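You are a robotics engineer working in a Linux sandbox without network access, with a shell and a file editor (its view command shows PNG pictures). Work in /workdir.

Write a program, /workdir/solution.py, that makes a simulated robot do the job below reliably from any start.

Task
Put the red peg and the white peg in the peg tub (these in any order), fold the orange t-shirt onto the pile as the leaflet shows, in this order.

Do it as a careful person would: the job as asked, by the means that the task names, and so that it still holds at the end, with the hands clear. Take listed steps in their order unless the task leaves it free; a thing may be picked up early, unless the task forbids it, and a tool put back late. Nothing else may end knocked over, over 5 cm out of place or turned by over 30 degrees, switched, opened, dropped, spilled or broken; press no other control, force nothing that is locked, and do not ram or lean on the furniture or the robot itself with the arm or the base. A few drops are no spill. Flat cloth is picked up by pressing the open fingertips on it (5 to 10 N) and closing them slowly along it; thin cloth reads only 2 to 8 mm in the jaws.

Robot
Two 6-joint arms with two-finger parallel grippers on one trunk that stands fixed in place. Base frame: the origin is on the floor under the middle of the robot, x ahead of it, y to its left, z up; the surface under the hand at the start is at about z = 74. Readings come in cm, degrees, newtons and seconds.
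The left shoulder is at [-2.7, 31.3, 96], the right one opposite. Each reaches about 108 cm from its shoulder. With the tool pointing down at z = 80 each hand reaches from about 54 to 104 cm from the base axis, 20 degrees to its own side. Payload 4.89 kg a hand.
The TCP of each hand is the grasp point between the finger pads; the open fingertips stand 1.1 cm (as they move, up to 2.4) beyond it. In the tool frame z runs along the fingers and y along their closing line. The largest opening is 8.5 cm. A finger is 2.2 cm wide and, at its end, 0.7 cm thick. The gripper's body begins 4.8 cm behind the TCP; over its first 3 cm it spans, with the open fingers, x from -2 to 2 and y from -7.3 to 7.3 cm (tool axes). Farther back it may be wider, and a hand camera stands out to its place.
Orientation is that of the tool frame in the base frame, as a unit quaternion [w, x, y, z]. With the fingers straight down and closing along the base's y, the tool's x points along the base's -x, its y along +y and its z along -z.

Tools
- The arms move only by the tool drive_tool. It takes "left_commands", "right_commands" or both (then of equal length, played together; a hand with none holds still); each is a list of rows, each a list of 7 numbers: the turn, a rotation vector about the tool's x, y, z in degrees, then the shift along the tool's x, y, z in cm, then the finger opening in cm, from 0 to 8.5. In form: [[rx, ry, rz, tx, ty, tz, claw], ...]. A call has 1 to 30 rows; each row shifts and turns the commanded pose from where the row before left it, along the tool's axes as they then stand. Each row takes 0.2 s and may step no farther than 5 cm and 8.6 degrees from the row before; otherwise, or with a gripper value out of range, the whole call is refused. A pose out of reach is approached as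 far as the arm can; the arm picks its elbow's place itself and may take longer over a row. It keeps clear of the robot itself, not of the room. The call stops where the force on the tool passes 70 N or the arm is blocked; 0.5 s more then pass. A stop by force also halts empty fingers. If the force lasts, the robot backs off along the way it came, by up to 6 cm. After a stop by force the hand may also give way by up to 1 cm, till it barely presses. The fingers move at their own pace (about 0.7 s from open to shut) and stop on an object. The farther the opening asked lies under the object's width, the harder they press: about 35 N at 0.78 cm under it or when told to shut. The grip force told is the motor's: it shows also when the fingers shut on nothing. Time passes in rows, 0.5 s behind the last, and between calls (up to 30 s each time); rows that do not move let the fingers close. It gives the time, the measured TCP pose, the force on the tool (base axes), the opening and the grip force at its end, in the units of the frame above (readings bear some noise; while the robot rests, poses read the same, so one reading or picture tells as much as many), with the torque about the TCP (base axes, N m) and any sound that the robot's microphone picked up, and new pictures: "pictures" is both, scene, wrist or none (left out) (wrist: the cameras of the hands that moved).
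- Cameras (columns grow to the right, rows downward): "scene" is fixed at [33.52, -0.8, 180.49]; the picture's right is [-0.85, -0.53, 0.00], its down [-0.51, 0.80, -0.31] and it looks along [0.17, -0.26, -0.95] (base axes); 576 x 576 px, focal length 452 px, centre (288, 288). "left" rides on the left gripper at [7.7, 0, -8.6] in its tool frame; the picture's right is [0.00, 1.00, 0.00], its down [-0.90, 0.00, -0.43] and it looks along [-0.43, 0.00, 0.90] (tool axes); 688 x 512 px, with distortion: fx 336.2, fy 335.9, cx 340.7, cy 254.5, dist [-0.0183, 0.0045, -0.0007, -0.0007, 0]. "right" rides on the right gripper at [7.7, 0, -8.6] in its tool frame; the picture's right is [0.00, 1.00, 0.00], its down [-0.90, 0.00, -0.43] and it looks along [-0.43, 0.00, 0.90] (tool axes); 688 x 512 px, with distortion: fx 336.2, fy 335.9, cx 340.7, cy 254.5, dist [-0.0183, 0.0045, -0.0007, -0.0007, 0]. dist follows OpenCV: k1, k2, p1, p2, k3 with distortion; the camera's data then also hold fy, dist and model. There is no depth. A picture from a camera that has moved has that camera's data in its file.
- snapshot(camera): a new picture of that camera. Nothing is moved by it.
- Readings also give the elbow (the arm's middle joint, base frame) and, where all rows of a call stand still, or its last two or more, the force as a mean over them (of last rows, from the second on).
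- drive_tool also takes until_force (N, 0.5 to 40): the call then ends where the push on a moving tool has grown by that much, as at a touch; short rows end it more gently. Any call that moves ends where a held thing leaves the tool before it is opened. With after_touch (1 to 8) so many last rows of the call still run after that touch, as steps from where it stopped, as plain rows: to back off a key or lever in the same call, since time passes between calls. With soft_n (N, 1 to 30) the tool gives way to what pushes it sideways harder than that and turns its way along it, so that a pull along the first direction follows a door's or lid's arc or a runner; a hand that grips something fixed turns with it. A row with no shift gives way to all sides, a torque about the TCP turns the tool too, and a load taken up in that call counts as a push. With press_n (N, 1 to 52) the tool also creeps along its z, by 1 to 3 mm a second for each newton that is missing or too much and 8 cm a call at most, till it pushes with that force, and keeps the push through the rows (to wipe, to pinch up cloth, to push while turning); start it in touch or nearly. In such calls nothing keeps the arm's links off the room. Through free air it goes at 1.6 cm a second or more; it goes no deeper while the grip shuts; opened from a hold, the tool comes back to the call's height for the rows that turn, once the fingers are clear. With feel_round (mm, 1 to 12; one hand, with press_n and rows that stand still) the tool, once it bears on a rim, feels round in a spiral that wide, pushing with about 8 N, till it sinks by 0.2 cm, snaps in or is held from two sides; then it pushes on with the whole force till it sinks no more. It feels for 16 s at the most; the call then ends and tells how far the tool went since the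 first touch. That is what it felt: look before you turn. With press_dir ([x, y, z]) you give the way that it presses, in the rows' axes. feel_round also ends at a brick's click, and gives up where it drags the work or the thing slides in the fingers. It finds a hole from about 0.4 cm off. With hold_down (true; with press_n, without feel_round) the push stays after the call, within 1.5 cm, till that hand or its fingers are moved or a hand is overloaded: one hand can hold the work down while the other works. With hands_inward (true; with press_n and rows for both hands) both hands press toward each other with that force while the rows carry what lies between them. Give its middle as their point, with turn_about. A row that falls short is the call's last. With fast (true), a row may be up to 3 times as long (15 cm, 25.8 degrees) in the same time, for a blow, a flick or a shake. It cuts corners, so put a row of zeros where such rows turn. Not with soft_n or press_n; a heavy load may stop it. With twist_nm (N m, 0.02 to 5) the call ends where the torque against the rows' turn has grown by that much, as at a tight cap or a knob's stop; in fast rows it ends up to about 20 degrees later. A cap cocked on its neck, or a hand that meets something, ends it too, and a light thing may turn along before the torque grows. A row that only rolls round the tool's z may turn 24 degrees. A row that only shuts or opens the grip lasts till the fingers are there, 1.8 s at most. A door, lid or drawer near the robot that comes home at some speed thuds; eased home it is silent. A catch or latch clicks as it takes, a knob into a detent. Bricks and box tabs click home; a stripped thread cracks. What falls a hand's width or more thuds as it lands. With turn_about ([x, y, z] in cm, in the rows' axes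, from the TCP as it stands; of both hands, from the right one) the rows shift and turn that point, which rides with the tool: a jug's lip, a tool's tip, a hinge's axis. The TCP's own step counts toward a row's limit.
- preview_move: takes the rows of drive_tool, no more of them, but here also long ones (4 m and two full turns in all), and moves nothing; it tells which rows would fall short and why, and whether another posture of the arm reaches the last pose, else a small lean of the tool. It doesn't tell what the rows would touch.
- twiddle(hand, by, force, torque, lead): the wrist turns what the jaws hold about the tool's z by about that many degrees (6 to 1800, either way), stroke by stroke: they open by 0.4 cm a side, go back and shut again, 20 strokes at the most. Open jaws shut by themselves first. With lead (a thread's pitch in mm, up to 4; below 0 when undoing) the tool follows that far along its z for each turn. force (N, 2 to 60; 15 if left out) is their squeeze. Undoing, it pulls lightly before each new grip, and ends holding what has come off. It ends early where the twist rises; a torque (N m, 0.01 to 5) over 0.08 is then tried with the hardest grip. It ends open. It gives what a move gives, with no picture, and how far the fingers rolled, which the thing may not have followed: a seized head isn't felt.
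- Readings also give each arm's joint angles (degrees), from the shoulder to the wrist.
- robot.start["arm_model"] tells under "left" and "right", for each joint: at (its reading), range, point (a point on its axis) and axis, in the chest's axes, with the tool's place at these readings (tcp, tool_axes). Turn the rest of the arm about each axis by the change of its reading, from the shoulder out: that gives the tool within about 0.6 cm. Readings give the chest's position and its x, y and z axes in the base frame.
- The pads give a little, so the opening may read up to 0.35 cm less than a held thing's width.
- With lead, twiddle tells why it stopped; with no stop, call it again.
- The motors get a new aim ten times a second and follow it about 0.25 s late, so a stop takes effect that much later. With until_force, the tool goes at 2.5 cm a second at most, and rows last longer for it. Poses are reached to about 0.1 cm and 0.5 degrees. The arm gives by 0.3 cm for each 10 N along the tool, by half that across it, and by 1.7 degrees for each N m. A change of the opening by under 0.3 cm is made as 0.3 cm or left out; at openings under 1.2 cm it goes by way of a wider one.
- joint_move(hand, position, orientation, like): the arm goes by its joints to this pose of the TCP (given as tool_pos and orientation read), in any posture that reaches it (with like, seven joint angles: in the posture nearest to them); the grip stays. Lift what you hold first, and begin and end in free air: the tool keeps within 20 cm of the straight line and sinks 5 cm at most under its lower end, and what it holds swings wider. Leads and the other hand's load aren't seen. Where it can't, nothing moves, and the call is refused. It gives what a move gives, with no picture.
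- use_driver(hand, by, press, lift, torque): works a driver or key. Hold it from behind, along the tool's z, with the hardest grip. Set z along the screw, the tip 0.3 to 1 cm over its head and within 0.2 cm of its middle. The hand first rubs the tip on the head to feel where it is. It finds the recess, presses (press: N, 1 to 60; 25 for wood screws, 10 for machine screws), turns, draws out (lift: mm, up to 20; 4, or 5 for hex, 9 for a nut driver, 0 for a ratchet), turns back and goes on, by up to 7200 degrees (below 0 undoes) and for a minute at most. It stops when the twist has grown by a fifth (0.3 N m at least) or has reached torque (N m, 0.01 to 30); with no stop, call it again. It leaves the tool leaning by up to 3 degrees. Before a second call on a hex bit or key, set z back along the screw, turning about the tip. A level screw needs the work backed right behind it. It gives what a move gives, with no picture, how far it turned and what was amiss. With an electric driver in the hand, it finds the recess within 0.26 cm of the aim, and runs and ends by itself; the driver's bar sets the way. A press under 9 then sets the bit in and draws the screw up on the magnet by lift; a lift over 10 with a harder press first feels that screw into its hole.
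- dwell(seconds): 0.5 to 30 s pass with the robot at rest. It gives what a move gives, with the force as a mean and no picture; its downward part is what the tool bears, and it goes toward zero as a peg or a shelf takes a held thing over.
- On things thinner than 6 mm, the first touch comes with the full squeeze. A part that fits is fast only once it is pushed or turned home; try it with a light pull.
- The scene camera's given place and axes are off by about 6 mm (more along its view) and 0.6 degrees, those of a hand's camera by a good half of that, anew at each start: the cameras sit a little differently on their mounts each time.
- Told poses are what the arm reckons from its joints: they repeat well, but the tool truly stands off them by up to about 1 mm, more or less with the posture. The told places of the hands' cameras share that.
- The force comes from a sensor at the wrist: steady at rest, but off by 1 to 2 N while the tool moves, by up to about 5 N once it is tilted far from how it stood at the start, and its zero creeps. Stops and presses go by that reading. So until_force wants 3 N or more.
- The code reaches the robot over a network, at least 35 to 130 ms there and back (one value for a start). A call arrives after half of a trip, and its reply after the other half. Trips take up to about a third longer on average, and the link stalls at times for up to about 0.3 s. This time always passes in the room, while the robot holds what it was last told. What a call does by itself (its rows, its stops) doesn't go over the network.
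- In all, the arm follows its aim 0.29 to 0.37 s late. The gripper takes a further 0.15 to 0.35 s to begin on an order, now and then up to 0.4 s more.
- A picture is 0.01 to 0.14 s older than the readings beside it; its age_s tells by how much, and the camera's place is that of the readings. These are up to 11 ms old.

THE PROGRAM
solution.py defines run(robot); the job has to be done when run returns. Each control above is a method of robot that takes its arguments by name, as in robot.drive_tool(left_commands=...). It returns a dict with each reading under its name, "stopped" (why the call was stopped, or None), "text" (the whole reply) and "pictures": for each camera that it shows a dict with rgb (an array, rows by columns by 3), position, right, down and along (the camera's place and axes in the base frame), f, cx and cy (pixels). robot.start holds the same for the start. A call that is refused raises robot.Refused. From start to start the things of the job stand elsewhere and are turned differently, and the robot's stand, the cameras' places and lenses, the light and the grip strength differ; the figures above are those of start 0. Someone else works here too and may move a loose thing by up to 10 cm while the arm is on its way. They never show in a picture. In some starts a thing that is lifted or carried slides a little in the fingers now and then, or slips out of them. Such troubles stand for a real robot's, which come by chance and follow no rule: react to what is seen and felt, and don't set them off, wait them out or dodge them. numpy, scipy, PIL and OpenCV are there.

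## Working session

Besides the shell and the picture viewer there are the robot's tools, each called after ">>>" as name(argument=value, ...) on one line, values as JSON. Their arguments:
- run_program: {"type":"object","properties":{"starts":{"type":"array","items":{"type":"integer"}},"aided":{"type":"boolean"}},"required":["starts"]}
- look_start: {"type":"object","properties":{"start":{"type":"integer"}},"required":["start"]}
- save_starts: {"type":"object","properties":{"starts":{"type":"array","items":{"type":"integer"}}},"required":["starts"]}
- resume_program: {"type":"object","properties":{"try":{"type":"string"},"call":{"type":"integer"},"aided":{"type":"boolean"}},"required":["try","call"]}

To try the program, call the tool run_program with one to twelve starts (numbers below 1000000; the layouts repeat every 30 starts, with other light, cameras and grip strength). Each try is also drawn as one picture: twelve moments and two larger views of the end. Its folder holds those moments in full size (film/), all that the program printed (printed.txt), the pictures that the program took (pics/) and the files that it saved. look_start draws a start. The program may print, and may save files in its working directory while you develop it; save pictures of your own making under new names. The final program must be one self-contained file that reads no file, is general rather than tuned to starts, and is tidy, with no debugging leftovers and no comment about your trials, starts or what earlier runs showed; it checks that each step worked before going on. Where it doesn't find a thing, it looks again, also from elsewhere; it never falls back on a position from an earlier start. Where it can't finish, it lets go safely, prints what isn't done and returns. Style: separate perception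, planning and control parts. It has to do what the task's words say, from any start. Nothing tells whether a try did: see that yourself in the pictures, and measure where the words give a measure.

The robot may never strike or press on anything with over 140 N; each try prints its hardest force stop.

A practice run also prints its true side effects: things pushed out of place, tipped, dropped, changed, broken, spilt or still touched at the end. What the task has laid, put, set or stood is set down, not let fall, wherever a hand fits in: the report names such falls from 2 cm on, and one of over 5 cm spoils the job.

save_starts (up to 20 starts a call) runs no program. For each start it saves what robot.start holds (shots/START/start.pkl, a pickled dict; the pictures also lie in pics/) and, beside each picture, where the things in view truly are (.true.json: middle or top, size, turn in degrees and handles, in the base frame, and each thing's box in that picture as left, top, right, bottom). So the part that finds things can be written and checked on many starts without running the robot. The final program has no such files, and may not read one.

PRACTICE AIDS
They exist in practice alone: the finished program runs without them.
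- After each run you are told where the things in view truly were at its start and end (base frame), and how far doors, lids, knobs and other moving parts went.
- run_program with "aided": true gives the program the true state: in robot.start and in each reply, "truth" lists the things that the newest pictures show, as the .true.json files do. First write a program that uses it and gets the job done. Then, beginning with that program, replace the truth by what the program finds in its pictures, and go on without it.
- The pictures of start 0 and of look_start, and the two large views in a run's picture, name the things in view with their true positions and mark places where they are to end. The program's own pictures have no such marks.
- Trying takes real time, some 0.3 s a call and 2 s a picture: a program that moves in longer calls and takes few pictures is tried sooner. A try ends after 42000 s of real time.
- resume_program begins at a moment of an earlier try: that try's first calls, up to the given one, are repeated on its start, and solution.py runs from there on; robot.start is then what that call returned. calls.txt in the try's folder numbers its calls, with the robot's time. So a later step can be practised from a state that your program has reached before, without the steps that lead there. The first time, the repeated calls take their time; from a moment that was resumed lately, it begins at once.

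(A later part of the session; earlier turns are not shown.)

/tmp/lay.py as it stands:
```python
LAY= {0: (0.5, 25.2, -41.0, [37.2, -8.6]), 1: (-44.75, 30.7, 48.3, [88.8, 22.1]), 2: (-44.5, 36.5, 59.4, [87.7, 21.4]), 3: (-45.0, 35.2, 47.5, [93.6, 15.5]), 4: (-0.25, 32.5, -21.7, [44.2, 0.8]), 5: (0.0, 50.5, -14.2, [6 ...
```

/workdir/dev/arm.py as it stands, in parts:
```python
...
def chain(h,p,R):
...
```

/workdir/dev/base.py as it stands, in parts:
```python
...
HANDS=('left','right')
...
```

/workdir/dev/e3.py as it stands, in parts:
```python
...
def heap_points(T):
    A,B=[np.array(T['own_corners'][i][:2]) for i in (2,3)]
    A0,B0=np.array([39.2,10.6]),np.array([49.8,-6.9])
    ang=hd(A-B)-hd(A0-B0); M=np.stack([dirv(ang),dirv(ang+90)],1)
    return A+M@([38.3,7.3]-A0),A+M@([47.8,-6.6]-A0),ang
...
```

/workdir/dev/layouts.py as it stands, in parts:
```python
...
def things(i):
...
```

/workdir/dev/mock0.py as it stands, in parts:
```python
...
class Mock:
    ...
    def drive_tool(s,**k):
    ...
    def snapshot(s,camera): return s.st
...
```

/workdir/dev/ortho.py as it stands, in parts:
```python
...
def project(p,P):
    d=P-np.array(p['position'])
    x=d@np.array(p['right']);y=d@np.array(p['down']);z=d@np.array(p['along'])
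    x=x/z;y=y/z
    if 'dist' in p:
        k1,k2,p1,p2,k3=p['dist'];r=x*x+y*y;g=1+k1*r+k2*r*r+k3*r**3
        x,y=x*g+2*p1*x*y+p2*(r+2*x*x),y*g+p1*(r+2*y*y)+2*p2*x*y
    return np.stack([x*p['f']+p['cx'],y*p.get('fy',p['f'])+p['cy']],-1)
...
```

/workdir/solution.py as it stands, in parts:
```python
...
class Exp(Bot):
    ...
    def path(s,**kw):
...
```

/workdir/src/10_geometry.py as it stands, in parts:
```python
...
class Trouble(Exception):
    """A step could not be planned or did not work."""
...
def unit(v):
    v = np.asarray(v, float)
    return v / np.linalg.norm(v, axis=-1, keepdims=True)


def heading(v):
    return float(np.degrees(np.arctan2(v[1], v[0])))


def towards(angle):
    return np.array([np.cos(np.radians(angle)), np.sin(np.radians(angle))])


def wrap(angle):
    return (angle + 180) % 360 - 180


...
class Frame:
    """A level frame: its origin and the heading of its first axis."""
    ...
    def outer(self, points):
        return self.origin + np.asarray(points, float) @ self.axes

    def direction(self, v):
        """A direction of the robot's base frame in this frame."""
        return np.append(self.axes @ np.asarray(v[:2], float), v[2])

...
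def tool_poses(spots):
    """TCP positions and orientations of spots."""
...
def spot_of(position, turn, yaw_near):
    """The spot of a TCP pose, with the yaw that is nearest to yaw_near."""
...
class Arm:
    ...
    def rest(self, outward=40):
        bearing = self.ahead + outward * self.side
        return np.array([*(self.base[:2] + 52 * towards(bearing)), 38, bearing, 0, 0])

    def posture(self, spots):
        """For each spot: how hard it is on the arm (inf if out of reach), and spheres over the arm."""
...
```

```bash
cd /workdir; cat > src/30_routes.py <<'EOF'


# ---------------------------------------------------------------- planning: routes for the arms

TRAVEL_HEIGHT = 20.0
LEANS = np.array([(i + j / 2, j * 0.866) for i, j in product(range(-6, 7), repeat=2)]) * 11.0
LEANS = LEANS[np.linalg.norm(LEANS, axis=1) < 57]
PITCHES = np.arange(-48, 49, 4.0)


@dataclass
class Key:
    """A place that the fingertips pass. The planner picks the lean: any ('free'), one that keeps
    both fingertips at one height ('level') or the wished one ('fixed')."""
    point: np.ndarray
    height: float
    turn: float = 0.0
    wish: tuple = (0.0, 0.0)
    mode: str = 'free'
    steady: float = 1.0


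@dataclass
class Hold:
    """A place where a hand takes hold, the heading along which it closes, and by how much that may differ."""
    point: np.ndarray
    height: float
    closing: float
    opening: float = 3.0
    wish: tuple = (0.0, 0.0)
    slack: float = 45.0
    hover: float = 6.0


@dataclass
class Box:
    """Something that stands on the table."""
    frame: Frame
    half: tuple
    height: float

    def distance(self, points):
        return np.linalg.norm(np.maximum(0, np.abs(self.frame.local(points)) - self.half), axis=-1)


@dataclass
class Plan:
    """Holds, and for each named leg of the way the spots of each hand."""
    cost: float
    holds: dict
    legs: dict


class Planner:
    """Finds yaws and leans that keep both arms in reach and clear of each other and of the things."""

    def __init__(self, frame):
        self.arms = {hand: Arm(hand, frame) for hand in HANDS}
        self.natural = 90 - frame.angle
        self.boxes = {}

    def options(self, hand, key, yaw, steady):
        """The spots that serve a key, with their costs and spheres."""
        arm, wish = self.arms[hand], np.asarray(key.wish, float)
        leans = {'fixed': wish[None], 'level': PITCHES[:, None] * towards(yaw),
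                 'free': LEANS @ Frame(0, arm.bearing(key.point)).axes}[key.mode]
        spots = np.column_stack([np.tile([*key.point, key.height, yaw], (len(leans), 1)), leans])
        cost, centres, radii = arm.posture(spots)
        cost += (np.linalg.norm(leans - wish, axis=1) / 30) ** 2
        bulk, reach = centres[:, :-FINGER_SPHERES], radii[:-FINGER_SPHERES]
        under = bulk[:, :, 2] - reach
        hits = under < 1.0
        for box in self.boxes.values():
            hits |= np.hypot(box.distance(bulk[:, :, :2]), np.maximum(0, bulk[:, :, 2] - box.height)) < reach + 0.7
        fine = np.isfinite(cost) & ~hits.any(1)
        return spots[fine], cost[fine], centres[fine], radii, steady

    @staticmethod
    def change(before, after):
        return after[4] * (cdist(before[0][:, 4:], after[0][:, 4:]) / 20) ** 2

    def alone(self, stages):
        """The least cost of one arm's way if the other arm weren't there."""
        if any(len(stage[0]) == 0 for stage in stages):
            return np.inf
        cost = stages[0][1]
        for before, after in zip(stages, stages[1:]):
            cost = (cost[:, None] + self.change(before, after)).min(0) + after[1]
        return cost.min()

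    @staticmethod
    def crowding(left, right):
        radii, count = left[3], len(left[3])
        gap = cdist(left[2].reshape(-1, 3), right[2].reshape(-1, 3)).reshape(len(left[0]), count, -1, count)
        gap = ((gap - radii).min(3) - radii[:, None]).min(1)
        return np.where(gap < 1.5, np.inf, (np.maximum(0, 4.5 - gap) / 2) ** 2)

    def together(self, left, right):
        """The cheapest ways of both arms through their stages: the cost and each arm's spots."""
        cost, trail = np.zeros((1, 1)), []
        for k in range(1, len(left)):
            by_left = cost[:, None, :] + self.change(left[k - 1], left[k])[:, :, None]
            by_right = by_left.min(0)[:, :, None] + self.change(right[k - 1], right[k])[None]
            trail.append((by_left.argmin(0), by_right.argmin(1)))
            cost = by_right.min(1) + left[k][1][:, None] + right[k][1] + self.crowding(left[k], right[k])
            if not np.isfinite(cost).any():
                return np.inf, None
        i, j = np.unravel_index(cost.argmin(), cost.shape)
        spots = []
        for k in range(len(left) - 1, 0, -1):
            spots.append((left[k][0][i], right[k][0][j]))
            from_left, from_right = trail[k - 1]
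            j = from_right[i, j]
            i = from_left[i, j]
        return cost.min(), dict(zip(HANDS, np.array(spots[::-1]).transpose(1, 0, 2)))

    def untwist(self, tips, sense):
        """Places that take two hands round each other, from tips till each is on its own side."""
        line = tips[0, :2] - tips[1, :2]
        twist = wrap(heading(line) - self.natural)
        if abs(twist) > 150 and twist * sense < 0:
            twist += 360 * sense
        count = int(max(0, abs(twist) - 45) / 30 + 0.99)
        middle, height = tips[:, :2].mean(0), np.maximum(tips[:, 2], TRAVEL_HEIGHT)
        places = [np.column_stack([tips[:, :2], height])] if count or (tips[:, 2] < 13).any() else []
        for k in range(1, count + 1):
            half = towards(heading(line) - np.sign(twist) * 30 * k) * max(np.linalg.norm(line) / 2, min(13, 7 + 2 * k))
            places.append(np.column_stack([[middle + half, middle - half], height]))
        return places

    def way(self, start, goal, sense):
        """Places of both hands' fingertips between start and goal."""
        first, last = self.untwist(start, sense), self.untwist(goal, sense)[::-1]
        p, q = ([start] + first)[-1], (last + [goal])[0]
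        count = max(2, int(np.linalg.norm(q - p, axis=1).max() / 14) + 1)
        between = [p + (q - p) * k / count for k in range(1, count)]
        for place in between:
            place[:, 2] = np.maximum(place[:, 2], TRAVEL_HEIGHT)
        return np.array(first + between + last)

    def solve(self, start, choices, names, senses):
        """choices: for each hand a list of (cost, yaw, keys); the way to the first key is put before them."""
        best = (np.inf, None)
        goal = np.array([[*choices[hand][0][2][0].point, choices[hand][0][2][0].height] for hand in HANDS])
        here = np.array([start[hand][:3] for hand in HANDS])
        ways = {way.tobytes(): way for way in (self.way(here, goal, sense) for sense in senses)}
        for way in ways.values():
            ranked = []
            for index, hand in enumerate(HANDS):
                origin = (start[hand][None], np.zeros(1), None, None, 1.0)
                gone = np.linalg.norm(np.diff([here[index], *way[:, index], goal[index]], axis=0), axis=1) + 3
                found = []
                for cost, yaw, keys in choices[hand]:
                    work = [self.options(hand, key, yaw + key.turn, key.steady) for key in keys]
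                    if not np.isfinite(self.alone(work)):
                        continue
                    yaws = start[hand][3] + (yaw - start[hand][3]) * np.cumsum(gone)[:-1] / gone.sum()
                    stages = [origin] + [self.options(hand, Key(tip[:2], tip[2]), y, 0.5)
                                         for tip, y in zip(way[:, index], yaws)] + work
                    found.append((cost + self.alone(stages), cost, stages))
                ranked.append(sorted((f for f in found if np.isfinite(f[0])), key=lambda f: f[0])[:5])
            for left, right in sorted(product(*ranked), key=lambda pair: pair[0][0] + pair[1][0])[:10]:
                if left[0] + right[0] > best[0] - 1:
                    break
                cost, spots = self.together(left[2], right[2])
                if cost + left[1] + right[1] < best[0]:
                    labels = np.array(['travel'] * len(way) + names)
                    best = (cost + left[1] + right[1],
                            {name: {hand: spots[hand][labels == name] for hand in HANDS} for name in dict.fromkeys(labels)})
        return best

    def staying(self, spot, count=1):
        return [(0.0, spot[3], [Key(spot[:2], spot[2], 0, spot[4:], 'fixed', 0.5)] * count)]

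    def travel(self, start, goals):
        """Spots that take the empty hands to goals; a hand without one goes to rest."""
        choices = {hand: self.staying(goals.get(hand, self.arms[hand].rest())) for hand in HANDS}
        legs = self.solve(start, choices, ['travel'], (1, -1))[1]
        return legs and legs['travel']

    def cycle(self, start, holds, legs, senses=(1, -1)):
        """A plan to take holds and go through legs (name: hand: keys); None if there is none."""
        names = ['travel', 'down'] + [name for name, leg in legs.items() for _ in next(iter(leg.values()))]
        choices = {}
        for hand, arm in self.arms.items():
            if hand not in holds:
                choices[hand] = self.staying(arm.rest(), len(names))
                continue
            hold = holds[hand]
            keys = [Key(hold.point, hold.height + hold.hover, 0, hold.wish, 'level', 0.5),
                    Key(hold.point, hold.height, 0, hold.wish, 'level', 30)]
            keys += [key for leg in legs.values() for key in leg[hand]]
            bearing = arm.bearing(hold.point)
            offsets = [offset for offset in range(-90, 91, 15) if abs(offset) <= hold.slack]
            choices[hand] = []
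            for offset, flip in product(offsets, (90, -90)):
                roll = wrap(hold.closing + flip + offset - bearing)
                choices[hand].append(((offset / 9) ** 2 + (roll / 130) ** 2, bearing + roll, keys))
        cost, spots = self.solve(start, choices, names, senses)
        if spots is None:
            return None
        for name in spots.keys() - {'travel'}:
            spots[name] = {hand: spots[name][hand] for hand in holds}
        return Plan(cost, holds, spots)

    def viewpoints(self, hand, centre, radius, height=0.0):
        """Spots from which the hand's camera sees a disc over its fingers, the steepest first."""
        arm, spots = self.arms[hand], []
        for lean in (-10, 0, 8, 16, 24, 32, 40):
            yaw = arm.bearing(centre)
            spot = np.array([0, 0, 0, yaw, *(lean * towards(yaw))])
            tcp, turn = tool_poses(spot)
            slant = np.radians(lean + 10.5)
            away = max(24, radius * (2.5 * np.cos(slant) + np.sin(slant)))
            camera = np.append(centre - away * np.sin(slant) * towards(yaw), height + away * np.cos(slant))
            spot[:3] = camera - turn[0] @ HAND_CAMERA - tcp[0]
            spot[2] = max(spot[2], 14)
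            if arm.posture(spot)[0][0] < 1:
                spots.append(spot)
        return spots
EOF
cat > src/40_control.py <<'EOF'


# ---------------------------------------------------------------- control

class Hands:
    """Drives the arms through spots and takes pictures, in the work frame."""

    def __init__(self, robot):
        self.robot = robot
        self.reading = robot.start
        self.frame = Frame(np.zeros(2), 0.0)
        self.yaw = dict.fromkeys(HANDS, 0.0)
        self.opening = {hand: min(8.5, robot.start[hand + '_width']) for hand in HANDS}

    def set_frame(self, frame):
        self.yaw = {hand: yaw + self.frame.angle - frame.angle for hand, yaw in self.yaw.items()}
        self.frame = frame

    def pose(self, hand):
        w, x, y, z = self.reading[hand + '_orientation']
        turn = Rotation.from_euler('z', -self.frame.angle, degrees=True) * Rotation.from_quat([x, y, z, w])
        return self.frame.place(self.reading[hand + '_tool_pos']), turn.as_matrix()

    def spots(self, hands=HANDS):
        return {hand: spot_of(*self.pose(hand), self.yaw[hand]) for hand in hands}

    def width(self, hand):
        return self.reading[hand + '_width']

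    def steps(self, tracks, step, turn):
        """The tracks cut into steps that fit a row, the same number for each hand."""
        last, cut = self.spots(tracks), {hand: [] for hand in tracks}
        for goals in zip(*tracks.values()):
            for count in range(1, 200):
                lines = [np.linspace(last[hand], goal, count + 1) for hand, goal in zip(tracks, goals)]
                if all(np.linalg.norm(np.diff(p, axis=0), axis=1).max() <= step
                       and Rotation.from_matrix(t[:-1].transpose(0, 2, 1) @ t[1:]).magnitude().max() <= np.radians(turn)
                       for p, t in map(tool_poses, lines)):
                    break
            for hand, line in zip(tracks, lines):
                cut[hand] += list(line[1:])
                last[hand] = line[-1]
        return cut

    def rows(self, hand, spots, openings):
        position, turn = self.pose(hand)
        rows = []
        for p, t, opening in zip(*tool_poses(np.array(spots)), openings):
            spin = Rotation.from_matrix(turn.T @ t).as_rotvec(degrees=True)
            rows.append([*map(float, spin), *map(float, turn.T @ (p - position)), float(opening)])
            position, turn = p, t
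        return rows

    def drive(self, rows, **how):
        try:
            self.reading = self.robot.drive_tool(**{hand + '_commands': rows[hand] for hand in rows}, **how)
        except self.robot.Refused as refusal:
            raise Trouble(f'a move was refused: {refusal}') from None
        for hand in rows:
            self.opening[hand] = rows[hand][-1][6]
        return self.reading['stopped']

    def follow(self, tracks, opening=None, step=4.9, rest=0, **how):
        """Goes through the spots. Tells whether it ended on a touch that was asked for."""
        cut = self.steps(tracks, *((14.9, 25.5) if how.get('fast') else (step, 8.5)))
        rows = {}
        for hand, spots in cut.items():
            spots += spots[-1:] * rest
            rows[hand] = self.rows(hand, spots, [(opening or {}).get(hand, self.opening[hand])] * len(spots))
        count = len(next(iter(rows.values())))
        for first in range(0, count, 30):
            stopped = self.drive({hand: rows[hand][first:first + 30] for hand in rows}, **how)
            for hand in cut:
                middle = cut[hand][min(count - 1, first + 15)][3] if stopped else cut[hand][min(count, first + 30) - 1][3]
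                self.yaw[hand] = spot_of(*self.pose(hand), middle)[3]
            if stopped and 'until_force' in how:
                return True
            if stopped:
                raise Trouble(f'a move was stopped: {stopped}')
        for hand, spot in self.spots(cut).items():
            if np.linalg.norm(spot[:3] - cut[hand][-1][:3]) > 2.0:
                raise Trouble(f'the {hand} hand fell short')
        return False

    def grip(self, openings, **how):
        """Rows that only move the fingers; openings: hand: one opening for each row."""
        if self.drive({hand: [[0.0] * 6 + [float(w)] for w in openings[hand]] for hand in openings}, **how):
            raise Trouble(f'the grip was stopped: {self.reading["stopped"]}')

    def pinch(self, hands, force=7):
        """Presses the open fingertips on the cloth and closes them along it."""
        self.grip({hand: [self.opening[hand]] * 2 + [self.opening[hand] / 2, 0, 0] for hand in hands}, press_n=force)

    def rise(self, hands, by):
        self.follow({hand: [spot + [0, 0, by, 0, 0, 0]] for hand, spot in self.spots(hands).items()})

    def picture(self, camera):
        """A new picture, with its camera's place and axes in the work frame."""
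        picture = dict(self.robot.snapshot(camera=camera)['pictures'][camera])
        picture.update({axis: self.frame.direction(picture[axis]) for axis in ('right', 'down', 'along')},
                       position=self.frame.place(picture['position']), on_hand=camera in HANDS)
        return picture
EOF
cat > src/20_perception.py <<'EOF'


# ---------------------------------------------------------------- perception

PIXEL = 0.2
FINGER_ROW = 298
# Ranges of hue, and the least saturation and brightness.
COLOURS = {'orange': (10, 36, 0.40, 0.12), 'yellow': (39, 66, 0.42, 0.2), 'blue': (204, 232, 0.33, 0.08),
           'red': (-22, 9, 0.42, 0.15)}


def disc(radius):
    size = 2 * int(round(radius / PIXEL)) + 1
    return cv2.getStructuringElement(cv2.MORPH_ELLIPSE, (size, size))


def morph(mask, how, radius):
    return cv2.morphologyEx(mask.astype(np.uint8), how, disc(radius)) > 0


def filled(mask):
    outlines = cv2.findContours(mask.astype(np.uint8), cv2.RETR_EXTERNAL, cv2.CHAIN_APPROX_NONE)[0]
    return cv2.drawContours(np.zeros(mask.shape, np.uint8), outlines, -1, 1, -1) > 0


def blobs(mask, least):
    """The connected parts of a mask that cover so many square cm, the largest first."""
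    _, labels, stats, _ = cv2.connectedComponentsWithStats(mask.astype(np.uint8))
    order = 1 + np.argsort(-stats[1:, cv2.CC_STAT_AREA])
    return [labels == k for k in order if stats[k, cv2.CC_STAT_AREA] * PIXEL ** 2 >= least]


class TopView:
    """A picture redrawn as a map of the level plane at some height over the table."""

    def __init__(self, picture, centre, half, height):
        steps = np.arange(half, -half, -PIXEL)
        self.grid = np.stack(np.meshgrid(centre[0] + steps, centre[1] + steps, indexing='ij'), -1)
        rays = np.dstack([self.grid, np.full(self.grid.shape[:2], height)]) - picture['position']
        depth = np.maximum(rays @ picture['along'], 1e-3)
        x, y = rays @ picture['right'] / depth, rays @ picture['down'] / depth
        k1, k2, p1, p2, k3 = picture.get('dist') or (0,) * 5
        r2 = np.minimum(x * x + y * y, 4)
        gain = 1 + r2 * (k1 + r2 * (k2 + r2 * k3))
        column = picture['cx'] + picture['f'] * (x * gain + 2 * p1 * x * y + p2 * (r2 + 2 * x * x))
        row = picture['cy'] + picture.get('fy', picture['f']) * (y * gain + p1 * (r2 + 2 * y * y) + 2 * p2 * x * y)
        rows, columns = picture['rgb'].shape[:2]
        self.seen = ((r2 < 4) & (column >= 0) & (column <= columns - 1) & (row >= 0)
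                     & (row <= (FINGER_ROW if picture['on_hand'] else rows - 1)))
        rgb = cv2.remap(picture['rgb'], np.float32(column), np.float32(row), cv2.INTER_LINEAR)
        self.rgb = cv2.GaussianBlur(np.float32(rgb) / 255, (0, 0), 0.7)
        self.hue, self.saturation, self.brightness = cv2.split(cv2.cvtColor(self.rgb, cv2.COLOR_RGB2HSV))

    def colour(self, name):
        low, high, saturation, brightness = COLOURS[name]
        return (self.seen & ((self.hue - low) % 360 < high - low)
                & (self.saturation > saturation) & (self.brightness > brightness))

    def whole(self, mask):
        """Whether a thing lies all within what the picture shows."""
        unseen = ~self.seen
        unseen[[0, -1]] = unseen[:, [0, -1]] = True
        return not (morph(mask, cv2.MORPH_DILATE, 0.4) & unseen).any()

    def shirt(self):
        """The shirt's mask with its print; the pictures on the leaflet are smaller."""
        parts = blobs(filled(morph(morph(self.colour('orange'), cv2.MORPH_CLOSE, 0.4), cv2.MORPH_OPEN, 0.4)), 120)
        return parts[0] if parts else None


def extreme(points, direction):
    """The middle of the few points that lie farthest in a direction."""
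    along = points @ unit(direction)
    return points[along > along.max() - 0.25].mean(0)


def sides(points, stations):
    """The least and the greatest second coordinate of the points at each value of the first."""
    rows = [points[np.abs(points[:, 0] - station) < 0.3, 1] for station in stations]
    return np.array([(row.min(), row.max()) if len(row) else (0, 0) for row in rows]).T


def sleeve_ends(points):
    """The two ends of a heap's longest diameter, the left one first."""
    hull = cv2.convexHull(np.float32(points))[:, 0].astype(float)
    gaps = cdist(hull, hull)
    return sorted(hull[list(np.unravel_index(gaps.argmax(), gaps.shape))], key=lambda p: -p[1])


def body_frame(points, straight):
    """The frame of a shirt that lies with its collar away: from the middle of its near edge along its
    middle line. Its sides are taken to be straight for so far."""
    frame = Frame(points.mean(0), 0.0)
    for _ in range(5):
        local = frame.local(points)
        near, far = np.percentile(local[:, 0], 1) - 0.3, local[:, 0].max()
        stations = near + np.arange(3, straight, 1.0)
        middles = sides(local, stations).mean(0)
        if far - near > straight + 10:
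            collar = local[(local[:, 0] > far - 4.5) & (np.abs(local[:, 1]) < 14), 1]
            if len(collar):
                stations, middles = np.append(stations, [far - 3] * 3), np.append(middles, [collar.mean()] * 3)
        slope, offset = np.polyfit(stations, middles, 1)
        frame = Frame(frame.outer([near, offset + slope * near]), frame.angle + np.degrees(np.arctan(slope)))
    return frame
EOF
cat > dev/instr.py <<'EOF'


# ---- dev only
import time, pickle, traceback
LOG=open('log.txt','w'); T0=time.time()
def print(*a):
    LOG.write(' '.join(str(x) for x in a)+'\n'); LOG.flush()
def r1(x): return np.round(np.array(x,float),1).tolist()
_drive=Hands.drive
def drive(s,rows,**how):
    st=_drive(s,rows,**how); S=s.spots(rows)
    print(f"  t={s.reading['time']:.1f} real={time.time()-T0:.0f} n={len(next(iter(rows.values())))} {how or ''} {'STOP '+str(st) if st else ''}",*[f"{h[0]}:{r1(S[h])} w={s.width(h)} F={s.reading[h+'_wrist_force']}" for h in rows])
    return st
Hands.drive=drive
NPIC=[0]; TRUTH={}
def picture(s,camera,name=None):
    r=s.robot.snapshot(camera=camera); p=dict(r['pictures'][camera])
    p.update({axis:s.frame.direction(p[axis]) for axis in ('right','down','along')},position=s.frame.place(p['position']),on_hand=camera in HANDS)
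    tr={}
    for o in r.get('truth') or []:
        d={k:(s.frame.place(v) if k in('centre','neck','top') else [s.frame.place(c) for c in v] if k.endswith('corners') else v-s.frame.angle if k=='yaw' else v) for k,v in o.items()}
        n=o['name']
        if 'centre' not in o: n+=' top'
        elif n.startswith('folded'): n='pile' if o['centre'][2]>76 else 'pile0'
        tr[n]=d
    TRUTH.update(tr); NPIC[0]+=1; name=name or TAG[0]
    if 'orange t-shirt' in tr: print('   truth',name,{k:(r1(v) if k!='lies_open' else v) for k,v in tr['orange t-shirt'].items() if k not in('name','box')})
    pickle.dump(dict(p,truth=tr,frame=(s.frame.origin,s.frame.angle),time=r.get('time'),spots=s.spots()),open(f'p{NPIC[0]:03d}_{name}_{camera}.pkl','wb'))
    return p
TAG=['x']; Hands.picture=picture
EOF
python3 -c "
import pickle
s=pickle.load(open('shots/0/start.pkl','rb'))
print({k:(type(v),v if k!='rgb' else v.shape) for k,v in s['pictures']['left'].items()})"
```

```text
{'position': (<class 'numpy.ndarray'>, array([ 38.94,  -8.45, 112.67])), 'right': (<class 'numpy.ndarray'>, array([5.e-04, 1.e+00, 1.e-03])), 'down': (<class 'numpy.ndarray'>, array([ 9.026e-01, -9.000e-04,  4.306e-01])), 'along': (<class 'numpy.ndarray'>, array([ 4.306e-01,  7.000e-04, -9.026e-01])), 'f': (<class 'float'>, 336.2), 'cx': (<class 'float'>, 340.7), 'cy': (<class 'float'>, 254.5), 'fy': (<class 'float'>, 335.9), 'dist': (<class 'numpy.ndarray'>, array([-0.0183,  0.0045, -0.0007, -0.0007,  0.    ])), 'model': (<class 'str'>, 'radial'), 'age_s': (<class 'float'>, 0.054), 'rgb': (<class 'numpy.ndarray'>, (512, 688, 3))}
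```

```bash
cd /workdir; sed -i "s/picture.get('dist') or (0,) \* 5/picture.get('dist', (0,) * 5)/" src/20_perception.py
cat > dev/e5.py <<'EOF'
D=dict(s1='plain',Amid=0,along=0,hem=(3,1.4),swing='p1',shake=0,seq=0,sp=(3,1.5,1.2),slean=0,up=('a',3,1.4),tr='b',redo=1)
VAR={4:dict(),
     6:dict(s1='shake',hem=(2.2,1.0),swing='p2',sp=(2.2,1.1,.8),up=('a',2.4,1.0),tr='a'),
     14:dict(s1='edge',shake=1,seq=1,up=('b',3,1.2),tr='d'),
     16:dict(Amid=1,hem=(3,2.3),swing='small',slean=25,up=('b',3,1.2),tr='collar'),
     17:dict(along=1,hem=(3,.8),swing='pump',sp='edge',tr='b'),
     19:dict(s1='shake',along=1,shake=1,seq=1,sp=(2.2,1.1,.8),up=('d',3,1.5),tr='one'),
     22:dict(Amid=1,s1='shake',swing='p15',hem=(2.2,1.0),slean=25,tr='a'),
     24:dict(swing='small',shake=1,sp='edge',seq=1,up=('d',3,1.5),tr='d'),
     28:dict(s1='edge',along=1,swing='p15',sp=(3,1.5,.8),up=('b',3,.8),tr='b'),
     0:dict(s1='shake',swing='p1',shake=1,hem=(2.6,1.2),seq=1,up=('a',3,.8),tr='d'),
     8:dict(s1='edge',Amid=1,swing='p1',hem=(2.2,1.0),tr='b'),
     12:dict(s1='shake',swing='p15',shake=1,seq=2,up=('b',3,1.2),tr='a')}
SW={'p1':(-28,[(-14,44),(0,44),(0,44),(0,31),(-5,20),(-11,13)],20),
    'p15':(-28,[(-14,44),(0,44),(0,44),(0,38),(-2,26),(-8,16)],19),
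    'p2':(-28,[(-14,44),(0,44),(0,44),(0,44),(0,31),(-5,20),(-11,13)],16),
    'pump':(0,[(-13,44),(-26,44),(-26,44),(-13,44),(0,44),(0,41),(0,28),(-4,17),(-10,11)],22),
    'small':(-14,[(0,43),(0,43),(0,39),(-3,29),(-12,19),(-21,11)],11)}
def best(plans):
    plans=[p for p in plans if p]
    if not plans: raise Trouble('no plan')
    return min(plans,key=lambda p:p.cost)
class Job:
    def __init__(s,robot):
        s.h=Hands(robot); T=[o for o in robot.start['truth'] if o['name'].startswith('orange')][0]
        s.lay=min(LAY,key=lambda k:np.linalg.norm(np.array(T['centre'][:2])-LAY[k][3])); th,a0,b0=LAY[s.lay][:3]
        s.h.set_frame(Frame(towards(th)*a0+towards(th+90)*b0,th)); s.p=Planner(s.h.frame); s.V=dict(D,**VAR.get(s.lay,{})); print(s.lay,s.V)
        s.p.boxes['leaflet']=Box(Frame(np.array([70.,25]),0),(15,32),27)
    def go(s,goals):
        t=s.p.travel(s.h.spots(),goals)
        if not t: raise Trouble('no way')
        s.h.follow(t,opening={h:8.5 for h in goals})
    def look(s,name,centre,radius,height=0,hand=None):
        TAG[0]=name; centre=np.array(centre,float)
        for h in ([hand] if hand else sorted(HANDS,key=lambda h:s.p.arms[h].distance(centre))):
            for spot in s.p.viewpoints(h,centre,radius,height):
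                t=s.p.travel(s.h.spots(),{h:spot})
                if t:
                    s.h.follow(t,opening={h:8.5}); return s.h.picture(h)
        raise Trouble('no view')
    def shirt(s,name,centre,radius,height=.4):
        v=TopView(s.look(name,centre,radius),centre,36,height); m=v.shirt()
        if m is None: raise Trouble('no shirt')
        print(name,'area',round(m.sum()*PIXEL**2),'whole',v.whole(m)); return v.grid[m]
    def cycle(s,holds,legs,senses=(1,-1)):
        t=time.time(); p=s.p.cycle(s.h.spots(),holds,legs,senses); print('   plan',list(holds),p and round(p.cost,1),f'{time.time()-t:.1f}s'); return p
    def take(s,plan,name):
        TAG[0]=name
        s.h.follow(plan.legs['travel'],opening={h:k.opening for h,k in plan.holds.items()}); s.h.follow(plan.legs['down'],step=3.1)
        for h in plan.holds: s.h.picture(h,name+'0')
        s.h.pinch(plan.holds)
        for h in plan.holds: s.h.picture(h,name+'1')
        if any(s.h.width(h)<.08 for h in plan.holds):
            s.put(plan,name+'miss'); raise Trouble('missed')
    def put(s,plan,name):
        for h in plan.holds: s.h.picture(h,name+'2')
        s.h.grip({h:[max(3,k.opening)]*2 for h,k in plan.holds.items()}); s.h.rise(plan.holds,7)
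        for h in plan.holds: s.h.picture(h,name+'3')
    def pegs(s):
        s.go({}); s.h.picture('scene','survey'); P=TRUTH['pile']; s.pile=Frame(P['centre'][:2],P['yaw']+90)
        s.p.boxes['pile']=Box(s.pile,(12,10),4.2); s.p.boxes['heap']=Box(Frame(TRUTH['orange t-shirt']['centre'][:2],0),(5,5),10)
        s.look('over',s.pile.outer([10,8]),30)
        for k,name in enumerate(('red peg','white peg')):
            for attempt in range(2):
                s.look('tub',TRUTH['peg tub top']['top'][:2],11,4,hand='right'); s.look('pegs',s.pile.origin,13,4.2,hand='right')
                G,T=TRUTH[name],TRUTH['peg tub top']; tub=Frame(T['top'][:2],T['yaw']); c=G['centre'][:2]; plans=[]
                for off in (0,30,-30,55,-55):
                    q=tub.outer(np.array([0,1.5] if off==0 else [1.8,0])*(1-2*k)); tn=(tub.angle+off-G['yaw']+90)%180-90
                    p=s.cycle({'right':Hold(c,G['centre'][2]-.5,G['yaw']+90,4.2,slack=0,hover=7)},
                        dict(carry={'right':[Key(c,13,0,mode='level',steady=10),Key(q,11,tn,mode='level',steady=10)]},lower={'right':[Key(q,1.2,tn,mode='level',steady=30)]}))
                    if p: break
                if not p: print('no peg plan'); break
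                s.h.follow(p.legs['travel'],opening={'right':4.2}); s.h.picture('right','peghover'); print('moved',r1(TRUTH[name]['centre']-G['centre']))
                if np.linalg.norm(TRUTH[name]['centre']-G['centre'])>.5: continue
                s.h.follow(p.legs['down']); s.h.grip({'right':[1.2]*3}); s.h.picture('right','peggrip'); s.h.follow(p.legs['carry']); s.h.picture('right','tubhover')
                print('tub moved',r1(TRUTH['peg tub top']['top']-T['top'])); d=np.append((TRUTH['peg tub top']['top']-T['top'])[:2],[0]*4)
                if np.abs(d).max()>.5: s.h.follow({'right':[s.h.spots()['right']+d]})
                s.h.follow({'right':p.legs['lower']['right']+d},until_force=6); s.h.grip({'right':[s.h.width('right')+.9]*2}); s.h.rise(['right'],10); break
        s.look('tubend',TRUTH['peg tub top']['top'][:2],11,4,hand='right'); T=TRUTH['peg tub top']; tub=Frame(T['top'][:2],T['yaw'])
        s.p.boxes['tub']=Box(tub,(7,5.5),5); s.m=max(.8,tub.outer([[7,5.5],[7,-5.5],[-7,5.5],[-7,-5.5]])[:,1].max()-1)+24; print('m',s.m)
    def pair(s,pts,span,turn=(0,0),**kw):
        return {h:[Key(np.array([a,s.m+SIDE[h]*span/2]),z,turn[i],**kw) for a,z in pts] for i,h in enumerate(HANDS)}
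    def open_heap(s):
        V=s.V; c=TRUTH['orange t-shirt']['centre'][:2]; m=True
        for h in HANDS:
            v=TopView(s.look('heap',c,20,hand=h),c,30,.8); m=m&v.shirt()
        P=v.grid[m]; E=sleeve_ends(P); d=heading(E[0]-E[1]); G=[e+2.7*unit(P[np.linalg.norm(P-e,axis=1)<4].mean(0)-e) for e in E]
        if V['Amid']: G[0]=G[0]+2.2*towards(d+120)
        print('ends',r1(E),r1(G)); holds={h:Hold(g,1.0,d+(0 if V['along'] else 90),4 if not V['along'] else 3.4,hover=13) for h,g in zip(HANDS,G)}; tn=(90-d,)*2
        lift=s.pair([(14,38)],34,tn)
        for h,g in zip(HANDS,G): lift[h].insert(0,Key(g+SIDE[h]*2*towards(d),14))
        legs=dict(lift=lift,spread=s.pair([(14,38)],45,tn,steady=30))
        if V['s1']=='shake': legs['shake']=s.pair([(14,50),(14,37),(14,50),(14,37),(14,38)],41,tn,steady=30)
        legs['lay']=s.pair([(-4,36),(-4,23),(12,20),(24,8),(26,1.5)] if V['s1']=='edge' else [(3,36),(5,29),(20,14),(25,1.5)],41,tn)
        p=best([s.cycle(holds,legs)]); s.take(p,'slv'); s.h.follow(p.legs['lift']); s.h.follow(p.legs['spread'],until_force=3.5); del s.p.boxes['heap']
        S=s.h.spots(); span=S['left'][1]-S['right'][1]; print('SPAN',round(span,1)); s.h.picture('scene','hang1')
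        sh=lambda leg,less:{h:leg[h]+[0,SIDE[h]*(span-less-41)/2,0,0,0,0] for h in HANDS}
        if 'shake' in legs: s.h.follow(sh(p.legs['shake'],1.5),fast=True)
        s.h.follow(sh(p.legs['lay'],1),step=4.2); s.put(p,'slv')
    def hem_lay(s,P,name):
        V=s.V; w,ia=V['hem']; ib=1.5; C=sorted([c[:2] for c in TRUTH['orange t-shirt']['own_corners'][:2]],key=lambda p:-p[1]); e=unit(C[0]-C[1]); n=np.array([e[1],-e[0]])
        print('plain corners',[r1(extreme(P,(-1,k*.7))) for k in (1,-1)],'true',r1(C))
        C=[extreme(P[np.linalg.norm(P-c,axis=1)<3],-n+k*e) for c,k in zip(C,(1,-1))]; print('corners',r1(C))
        holds={h:Hold(c+n*(ia-.1)-SIDE[h]*e*(ib-.1),.7,heading(n),w) for h,c in zip(HANDS,C)}; tn=(-heading(n),)*2; span=31.0-2*ib
        st,rows,gain=SW[V['swing']]; am=48-gain; lift=s.pair([(16,44)],span,tn)
        for h in HANDS: lift[h].insert(0,Key(holds[h].point+n*5,14))
        legs=dict(lift=lift)
        if V['shake']: legs['shake']=s.pair([(16,57),(16,45),(16,57),(16,45)],span,tn,steady=30)
        legs['back']=s.pair([(am+st,44)],span,tn); legs['swing']=s.pair([(am+a,z) for a,z in rows],span,tn,steady=60)
        legs['lay']=s.pair([(9,6),(2.3+ia,1.2)],span,tn)
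        p=best([s.cycle(holds,legs)]); s.take(p,name); s.h.follow(p.legs['lift']); s.h.picture('scene','hang2')
        if V['shake']: s.h.follow(p.legs['shake'],fast=True)
        s.h.follow(p.legs['back'],step=3,rest=4); s.h.picture('scene','back'); s.swing(p.legs['swing']); s.h.picture('scene','swung')
        s.h.follow(p.legs['lay'],step=3.5); s.put(p,name)
    def swing(s,leg):
        if s.h.drive({h:s.h.rows(h,leg[h],[0]*len(leg[h])) for h in HANDS},fast=True): raise Trouble('swing stopped')
    def measure(s,P,straight,name):
        F=body_frame(P,straight); Q=F.local(P); st=np.arange(2,Q[:,0].max()-1,4.); r,l=sides(Q,st)
        print('MEAS',name,r1(F.origin),round(F.angle,1),'len',r1([Q[:,0].min(),Q[:,0].max()]),'\n     left',r1(l),'\n     right',r1(r)); return F,Q
    def arc(s,F,p,q,high,end,wish=(0,0)):
        keys=[]
        for t in np.radians([50,90,130,180]):
            f=(1-np.cos(t))/2; keys.append(Key(F.outer(p+(q-p)*f),.8+(end-.8)*f+high*np.sin(t),0,np.array(wish)*np.cos(t),steady=2))
        return keys
    def fold_side(s,F,Q,k,name):
        V=s.V; c=9.3; cor=extreme(Q[Q[:,0]<10],(-1,k)); tip=extreme(Q[Q[:,0]>20],(.3,k)); print('fold',k,'corner',r1(cor),'sleeve',r1(tip))
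        u=unit([-.5,k*.87]); nrm=np.array([-.87,-k*.5]); wish=-k*V['slean']*towards(F.angle+90)
        if V['sp']=='edge': w=3; pts=[(cor+[2,-k*.9],90),(tip-u*2+nrm*.9,heading(nrm))]
        else: w,ia,ib=V['sp']; pts=[(cor+[ia,-k*ib],90 if V['slean'] and 0 else 0),(tip-u*ia+nrm*(ib+.2),heading(u))]
        items=[]
        for i,(p,cl) in enumerate(pts):
            r=abs(p[1])-c; q=np.array([p[0],k*(c-r+1.2)])
            items.append((Hold(F.outer(p),.7,F.angle+cl,w,wish=wish),s.arc(F,p,q,max(2.5,.62*r),1.6+.4*(k>0)*i,wish)))
        groups=[[1],[0]] if V['seq']==1 else [[0],[1]] if V['seq'] else [[0,1]]
        for g in groups:
            p=best([s.cycle({h:items[i][0] for h,i in zip(hs,g)},dict(fold={h:items[i][1] for h,i in zip(hs,g)})) for hs in (HANDS,HANDS[::-1])])
            s.take(p,name); s.h.follow(p.legs['fold'],step=3.2); s.put(p,name)
    def hem_up(s,F,Q):
        kind,w,ins=s.V['up']; L=Q[:,0].max(); yf=L-22.4; holds={}; leg={}; wish=(25 if kind=='b' else 0)*towards(F.angle)
        for h in HANDS:
            k=SIDE[h]; cor=extreme(Q[Q[:,0]<10],(-1,k)); p=cor+{'a':[ins,-k*1.5],'b':[ins,-k*2.2],'d':[ins,-k*ins]}[kind]
            holds[h]=Hold(F.outer(p),1.0,F.angle+{'a':0,'b':90,'d':-k*45}[kind],w,wish=wish); q=np.array([2*yf-p[0]-1.5,p[1]])
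            leg[h]=s.arc(F,p,q,11,2.6,wish)
            if kind=='b':
                for key in leg[h]: key.point=key.point-k*.6*towards(F.angle+90)
        p=best([s.cycle(holds,dict(fold=leg))]); s.take(p,'up'); s.h.follow(p.legs['fold'],step=4); s.put(p,'up')
    def transfer(s,F,Q):
        kind=s.V['tr']; L=Q[:,0].max(); plans=[]; far=kind=='collar'; sg=-1 if far else 1
        pts={}
        for h in (HANDS if kind!='one' else ['right']):
            k=-SIDE[h]; cor=extreme(Q,(-sg,k))
            pts[h]=np.array([1.2,0]) if kind=='one' else cor+{'b':[1.0,-k*2.0],'a':[1.5,-k*1.3],'d':[1.3,-k*1.3],'collar':[-2.2,-k*2.2]}[kind]
        cl=lambda h:F.angle+{'b':90,'a':0,'d':SIDE[h]*45,'collar':90,'one':0}[kind]
        holds={h:Hold(F.outer(p),1.4,cl(h),3.8,wish=sg*25*towards(F.angle)*(kind in('b','collar','one')),slack=15) for h,p in pts.items()}
        half=0 if kind=='one' else abs(pts['left'][1]-pts['right'][1])/2-(.6 if kind in('b','collar') else 0); mid=F.outer(np.mean(list(pts.values()),0))
        top=mid+sg*7*towards(F.angle); over=s.pile.outer([15 if not far else -12,0])
        for sense in (1,-1):
            tot=sense*-180+wrap(s.pile.angle-F.angle); lift={}; lay={}
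            for h in pts:
                at=lambda c,ang:c-SIDE[h]*half*towards(ang+90)
                lift[h]=[Key(at(mid+sg*2*towards(F.angle),F.angle),10),Key(at(top,F.angle),27)]
                lift[h]+=[Key(at(top+(over-top)*(i/6)**2*.6,F.angle+tot*i/6),29,tot*i/6) for i in range(1,7)]
                way=[(15,28.5),(13.5,22.5),(4,17),(-4,10),(-8.5,6.4)] if not far else [(-13,28.5),(-12.5,24),(-4,17),(3,10.5),(6.5,6.6)]
                lay[h]=[Key(s.pile.outer([a,SIDE[h]*half]),z,tot,sg*35*towards(s.pile.angle)*min(1,i/2)) for i,(a,z) in enumerate(way)]
            plans.append(s.cycle(holds,dict(lift=lift,lay=lay),(sense,)))
        p=best(plans); s.take(p,'tr'); s.h.follow(p.legs['lift']); s.h.picture('scene','hang3')
        for h in p.holds: s.h.picture(h,'hang3')
        s.h.follow(p.legs['lay'],step=3.5); s.put(p,'tr')
    def retry(s,f):
        for i in range(2):
            try: return f()
            except Trouble as e:
                print('TROUBLE',e)
                if 'missed' not in str(e) or i: raise
def run(robot):
    j=Job(robot)
    try:
        j.m=25
        try: j.pegs()
        except Trouble as e: print('PEG TROUBLE',e); j.h.grip({'right':[4,4]}); j.h.rise(['right'],10)
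        j.retry(j.open_heap); c=np.array([23,j.m])
        j.retry(lambda:j.hem_lay(j.shirt('s1',c-[6,0],27),'hem')); P=j.shirt('s2',c,28); F,Q=j.measure(P,20,'s2')
        if j.V['redo'] and (len(P)*PIXEL**2<1230 or Q[:,0].max()<39.5):
            j.V.update(shake=1,swing='p15' if j.V['swing']=='p1' else 'p1'); j.hem_lay(P,'hemb'); F,Q=j.measure(j.shirt('s2b',c,28),20,'s2b')
        j.retry(lambda:j.fold_side(F,Q,-1,'f1')); Q=F.local(P:=j.shirt('s3',c,28)); print('   left',r1(sides(Q,np.arange(2,41,4.))[1]),'\n   right',r1(sides(Q,np.arange(2,41,4.))[0]))
        j.retry(lambda:j.fold_side(F,Q,1,'f2')); F,Q=j.measure(j.shirt('s4',c,24,.8),35,'s4')
        j.retry(lambda:j.hem_up(F,Q)); F,Q=j.measure(j.shirt('s5',F.outer([30,0]),17,1.2),17,'s5')
        j.retry(lambda:j.transfer(F,Q)); j.measure(j.shirt('s6',j.pile.origin,17,5.2),17,'s6'); j.look('s6r',j.pile.origin,17,5,hand='right'); j.go({}); j.h.picture('scene','end')
    except Exception:
        print(traceback.format_exc())
        try: j.h.picture('scene','fail')
        except Exception: pass
EOF
cat > dev/mk.sh <<'EOF'
cd /workdir
python3 -c "
import pickle
L=pickle.load(open('dev/layouts.pkl','rb'))
print('LAY=',{k:(float(v['th']),round(float(v['a0']),1),round(float(v['b0']),1),v['T']['orange t-shirt']['centre'][:2]) for k,v in L.items()})" > /tmp/lay.py
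cat src/[1-4]*.py dev/instr.py /tmp/lay.py "$@" > solution.py
EOF
cat > dev/mock1.py <<'EOF'
"kinematic mock: ideal shirt outlines by stage name"
import sys,pickle,json,numpy as np,os,cv2
from scipy.spatial.transform import Rotation as Rot
LL=pickle.load(open('/workdir/dev/layouts.pkl','rb'))
HALF=[(0,15.65),(24.7,15.65),(24.3,19.7),(32.3,23.3),(38.2,13),(42,4.3),(40.7,0)]
def sym(h): return np.array(h+[(a,-b) for a,b in h[::-1]])
class Mock:
    class Refused(Exception): pass
    def __init__(s,i,mod):
        s.start=pickle.load(open(f'/workdir/shots/{i}/start.pkl','rb')); s.l=l=LL[i%30]; s.T=dict(l['T']); s.mod=mod; s.i=i; s.st=dict(s.start); s.gap=99
        s.F=mod['Frame'](l['u']*l['a0']+l['v']*l['b0'],l['th'])
        s.T['top']=[o for f in ('scene',) for o in json.load(open(f'/workdir/shots/{i}/pics/000_scene.true.json'))['things'] if 'top' in o][0]
        s.start['truth']=list(s.T.values())
    def drive_tool(s,**k):
        s.st=dict(s.st); n=0; M=s.mod; tr={}
        for h in ('left','right'):
            q=s.st[h+'_orientation']; p=np.array(s.st[h+'_tool_pos']);R=Rot.from_quat([*q[1:],q[0]]).as_matrix(); m=3 if k.get('fast') else 1
            rows=k.get(h+'_commands') or [[0]*6+[s.st[h+'_width']]]*len(k.get('left_commands') or k['right_commands']); n=len(rows); assert 1<=n<=30; tr[h]=[]
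            for r in rows:
                assert np.linalg.norm(r[:3])<=8.6*m and np.linalg.norm(r[3:6])<=5*m and 0<=r[6]<=8.5,r
                p=p+R@r[3:6];R=R@Rot.from_rotvec(r[:3],degrees=True).as_matrix(); tr[h].append((p,R))
            q=Rot.from_matrix(R).as_quat(); s.st[h+'_tool_pos']=p.round(2).tolist(); s.st[h+'_orientation']=[q[3],*q[:3]]; s.st[h+'_width']=max(.4,r[6])
        import arm
        for a,b in zip(tr['left'],tr['right']):
            A,B=arm.chain('left',*a),arm.chain('right',*b); g=arm.gap(A,B) if np.linalg.norm(a[0]-b[0])<40 else (99,)
            if g[0]<.8 or max(A['D'],B['D'])>81.2 or min(A['D'],B['D'])<29 or max(abs(A['roll']),abs(B['roll']))>172: print('  layout',s.i,M['TAG'][0],'t',round(s.st['time'],1),'gap',np.round(g,1),[(round(c['D'],1),round(c['roll'])) for c in (A,B)]); break
        s.st['time']+=n*.2+.6; s.st['stopped']=None
        return s.st
    def snapshot(s,camera):
        tag=s.mod['TAG'][0]; p=dict(s.start['pictures'][camera]); m=s.mod.get('JOB') and s.mod['JOB'][0].m or 25
        if camera!='scene':
            q=s.st[camera+'_orientation']; R=Rot.from_quat([*q[1:],q[0]]).as_matrix()
            p.update(position=np.array(s.st[camera+'_tool_pos'])+R@[7.7,0,-8.6],right=R[:,1],down=R@[-.9026,0,-.4306],along=R@[-.4306,0,.9026])
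        T=dict(s.T); sh=T['orange t-shirt']=dict(T['orange t-shirt']); z=74.4; strip=[(0,9.4),(39.5,9.4),(42,4.3),(40.7,0)]
        poly={'s1':sym([(2,15),(17,16),(22,22),(24,20)]),'s2':sym(HALF),'s3':np.array(HALF+[(a,-b) for a,b in strip[::-1]]),'s4':sym(strip),'s5':sym([(19.5,9.4)]+strip[1:])}.get(tag[:2])
        if poly is not None: poly=s.F.outer(poly+[2.3,m]); sh['own_corners']=[[*poly[0],74],[*poly[-1],74]]
        elif tag[:2]=='s6': poly=s.F.outer(sym([(19.5,9.4)]+strip[1:])+[-16,-10]); z=79
        else:
            A,B=[np.array(c[:2]) for c in sh['own_corners'][2:]]; d=(A-B)/20.5; n=np.array([-d[1],d[0]]); poly=np.array([A+2*d,(A+B)/2+9*n,B-2*d,(A+B)/2-9*n])
        from ortho import project
        im=np.full_like(p['rgb'],(160,190,160)); cv2.fillPoly(im,[np.int32(project(p,np.column_stack([poly,[z]*len(poly)]))*8)],(220,120,50),cv2.LINE_AA,3); p['rgb']=im
        return dict(s.st,pictures={camera:p},truth=list(T.values()))
sys.path.insert(0,'/workdir/dev')
for i in sys.argv[1:]:
    os.makedirs(f'/tmp/mock/{i}',exist_ok=True); os.chdir(f'/tmp/mock/{i}')
    mod={'__name__':'__main__'}; exec(compile(open('/workdir/solution.py').read(),'solution.py','exec'),mod); mod['pickle']=type('P',(),{'dump':staticmethod(lambda *a:None)})
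    m=Mock(int(i),mod); mod['run'](m); log=open('log.txt').read().splitlines()
    print(i,'done',round(m.st['time']),[l for l in log if 'TROUBLE' in l or 'no peg' in l],log[-6:] if any('Traceback' in l for l in log) else '',flush=True)
EOF
sh dev/mk.sh dev/e5.py; time python3 dev/mock1.py 4; grep -v '^  t=\|truth' /tmp/mock/4/log.txt | cut -c1-200
```

```text
4 done 180 [] 
4 {'s1': 'plain', 'Amid': 0, 'along': 0, 'hem': (3, 1.4), 'swing': 'p1', 'shake': 0, 'seq': 0, 'sp': (3, 1.5, 1.2), 'slean': 0, 'up': ('a', 3, 1.4), 'tr': 'b', 'redo': 1}
   plan ['right'] 16.6 0.1s
moved [0.0, 0.0, 0.0]
tub moved [0.0, 0.0, 0.0]
   plan ['right'] 0.4 0.1s
moved [0.0, 0.0, 0.0]
tub moved [0.0, 0.0, 0.0]
m 24.8
ends [[5.9, 33.9], [18.1, 13.7]] [[7.2, 31.5], [16.7, 16.0]]
   plan ['left', 'right'] 1.4 0.8s
SPAN 45.0
s1 area 759 whole True
plain corners [[4.4, 39.7], [4.6, 10.1]] true [[4.3, 40.0], [4.3, 10.0]]
corners [[4.4, 39.8], [4.7, 10.0]]
   plan ['left', 'right'] 2.0 1.0s
s2 area 1399 whole True
MEAS s2 [2.5, 24.9] -0.0 len [-0.3, 41.9] 
     left [15.7, 15.7, 15.7, 15.7, 15.7, 15.7, 20.9, 22.7, 20.5, 13.5] 
     right [-15.7, -15.7, -15.7, -15.7, -15.7, -15.7, -20.5, -22.3, -20.5, -13.9]
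fold -1 corner [0.1, -15.4] sleeve [32.0, -23.0]
   plan ['left', 'right'] 0.3 0.7s
   plan ['right', 'left'] 0.4 0.5s
s3 area 1092 whole True
   left [15.7, 15.7, 15.7, 15.7, 15.7, 15.7, 20.9, 22.7, 20.5, 13.5] 
   right [-9.3, -9.3, -9.3, -9.3, -9.3, -9.5, -9.5, -9.5, -9.5, -9.5]
fold 1 corner [0.1, 15.5] sleeve [32.1, 23.2]
   plan ['left', 'right'] 3.6 0.7s
   plan ['right', 'left'] 0.2 0.9s
s4 area 774 whole True
MEAS s4 [2.5, 25.0] 0.2 len [-0.1, 41.5] 
     left [9.4, 9.4, 9.4, 9.4, 9.4, 9.4, 9.3, 9.3, 9.3, 9.3] 
     right [-9.4, -9.4, -9.4, -9.4, -9.4, -9.2, -9.5, -9.3, -9.3, -9.3]
   plan ['left', 'right'] 0.4 0.6s
s5 area 396 whole True
MEAS s5 [21.9, 25.1] -0.5 len [0.1, 22.1] 
     left [9.2, 9.2, 9.2, 9.3, 9.3] 
     right [-9.2, -9.2, -9.2, -9.3, -9.3]
   plan ['left', 'right'] 28.5 9.8s
   plan ['left', 'right'] 45.2 4.5s
s6 area 411 whole True
MEAS s6 [3.4, -10.0] 0.0 len [0.1, 22.5] 
     left [9.4, 9.4, 9.4, 9.4, 9.4] 
     right [-9.4, -9.4, -9.4, -9.4, -9.4]/workdir/dev/mock1.py:41: RuntimeWarning: invalid value encountered in cast
  im=np.full_like(p['rgb'],(160,190,160)); cv2.fillPoly(im,[np.int32(project(p,np.column_stack([poly,[z]*len(poly)]))*8)],(220,120,50),cv2.LINE_AA,3); p['rgb']=im

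real	0m27.898s
user	0m26.636s
sys	0m1.392s
```

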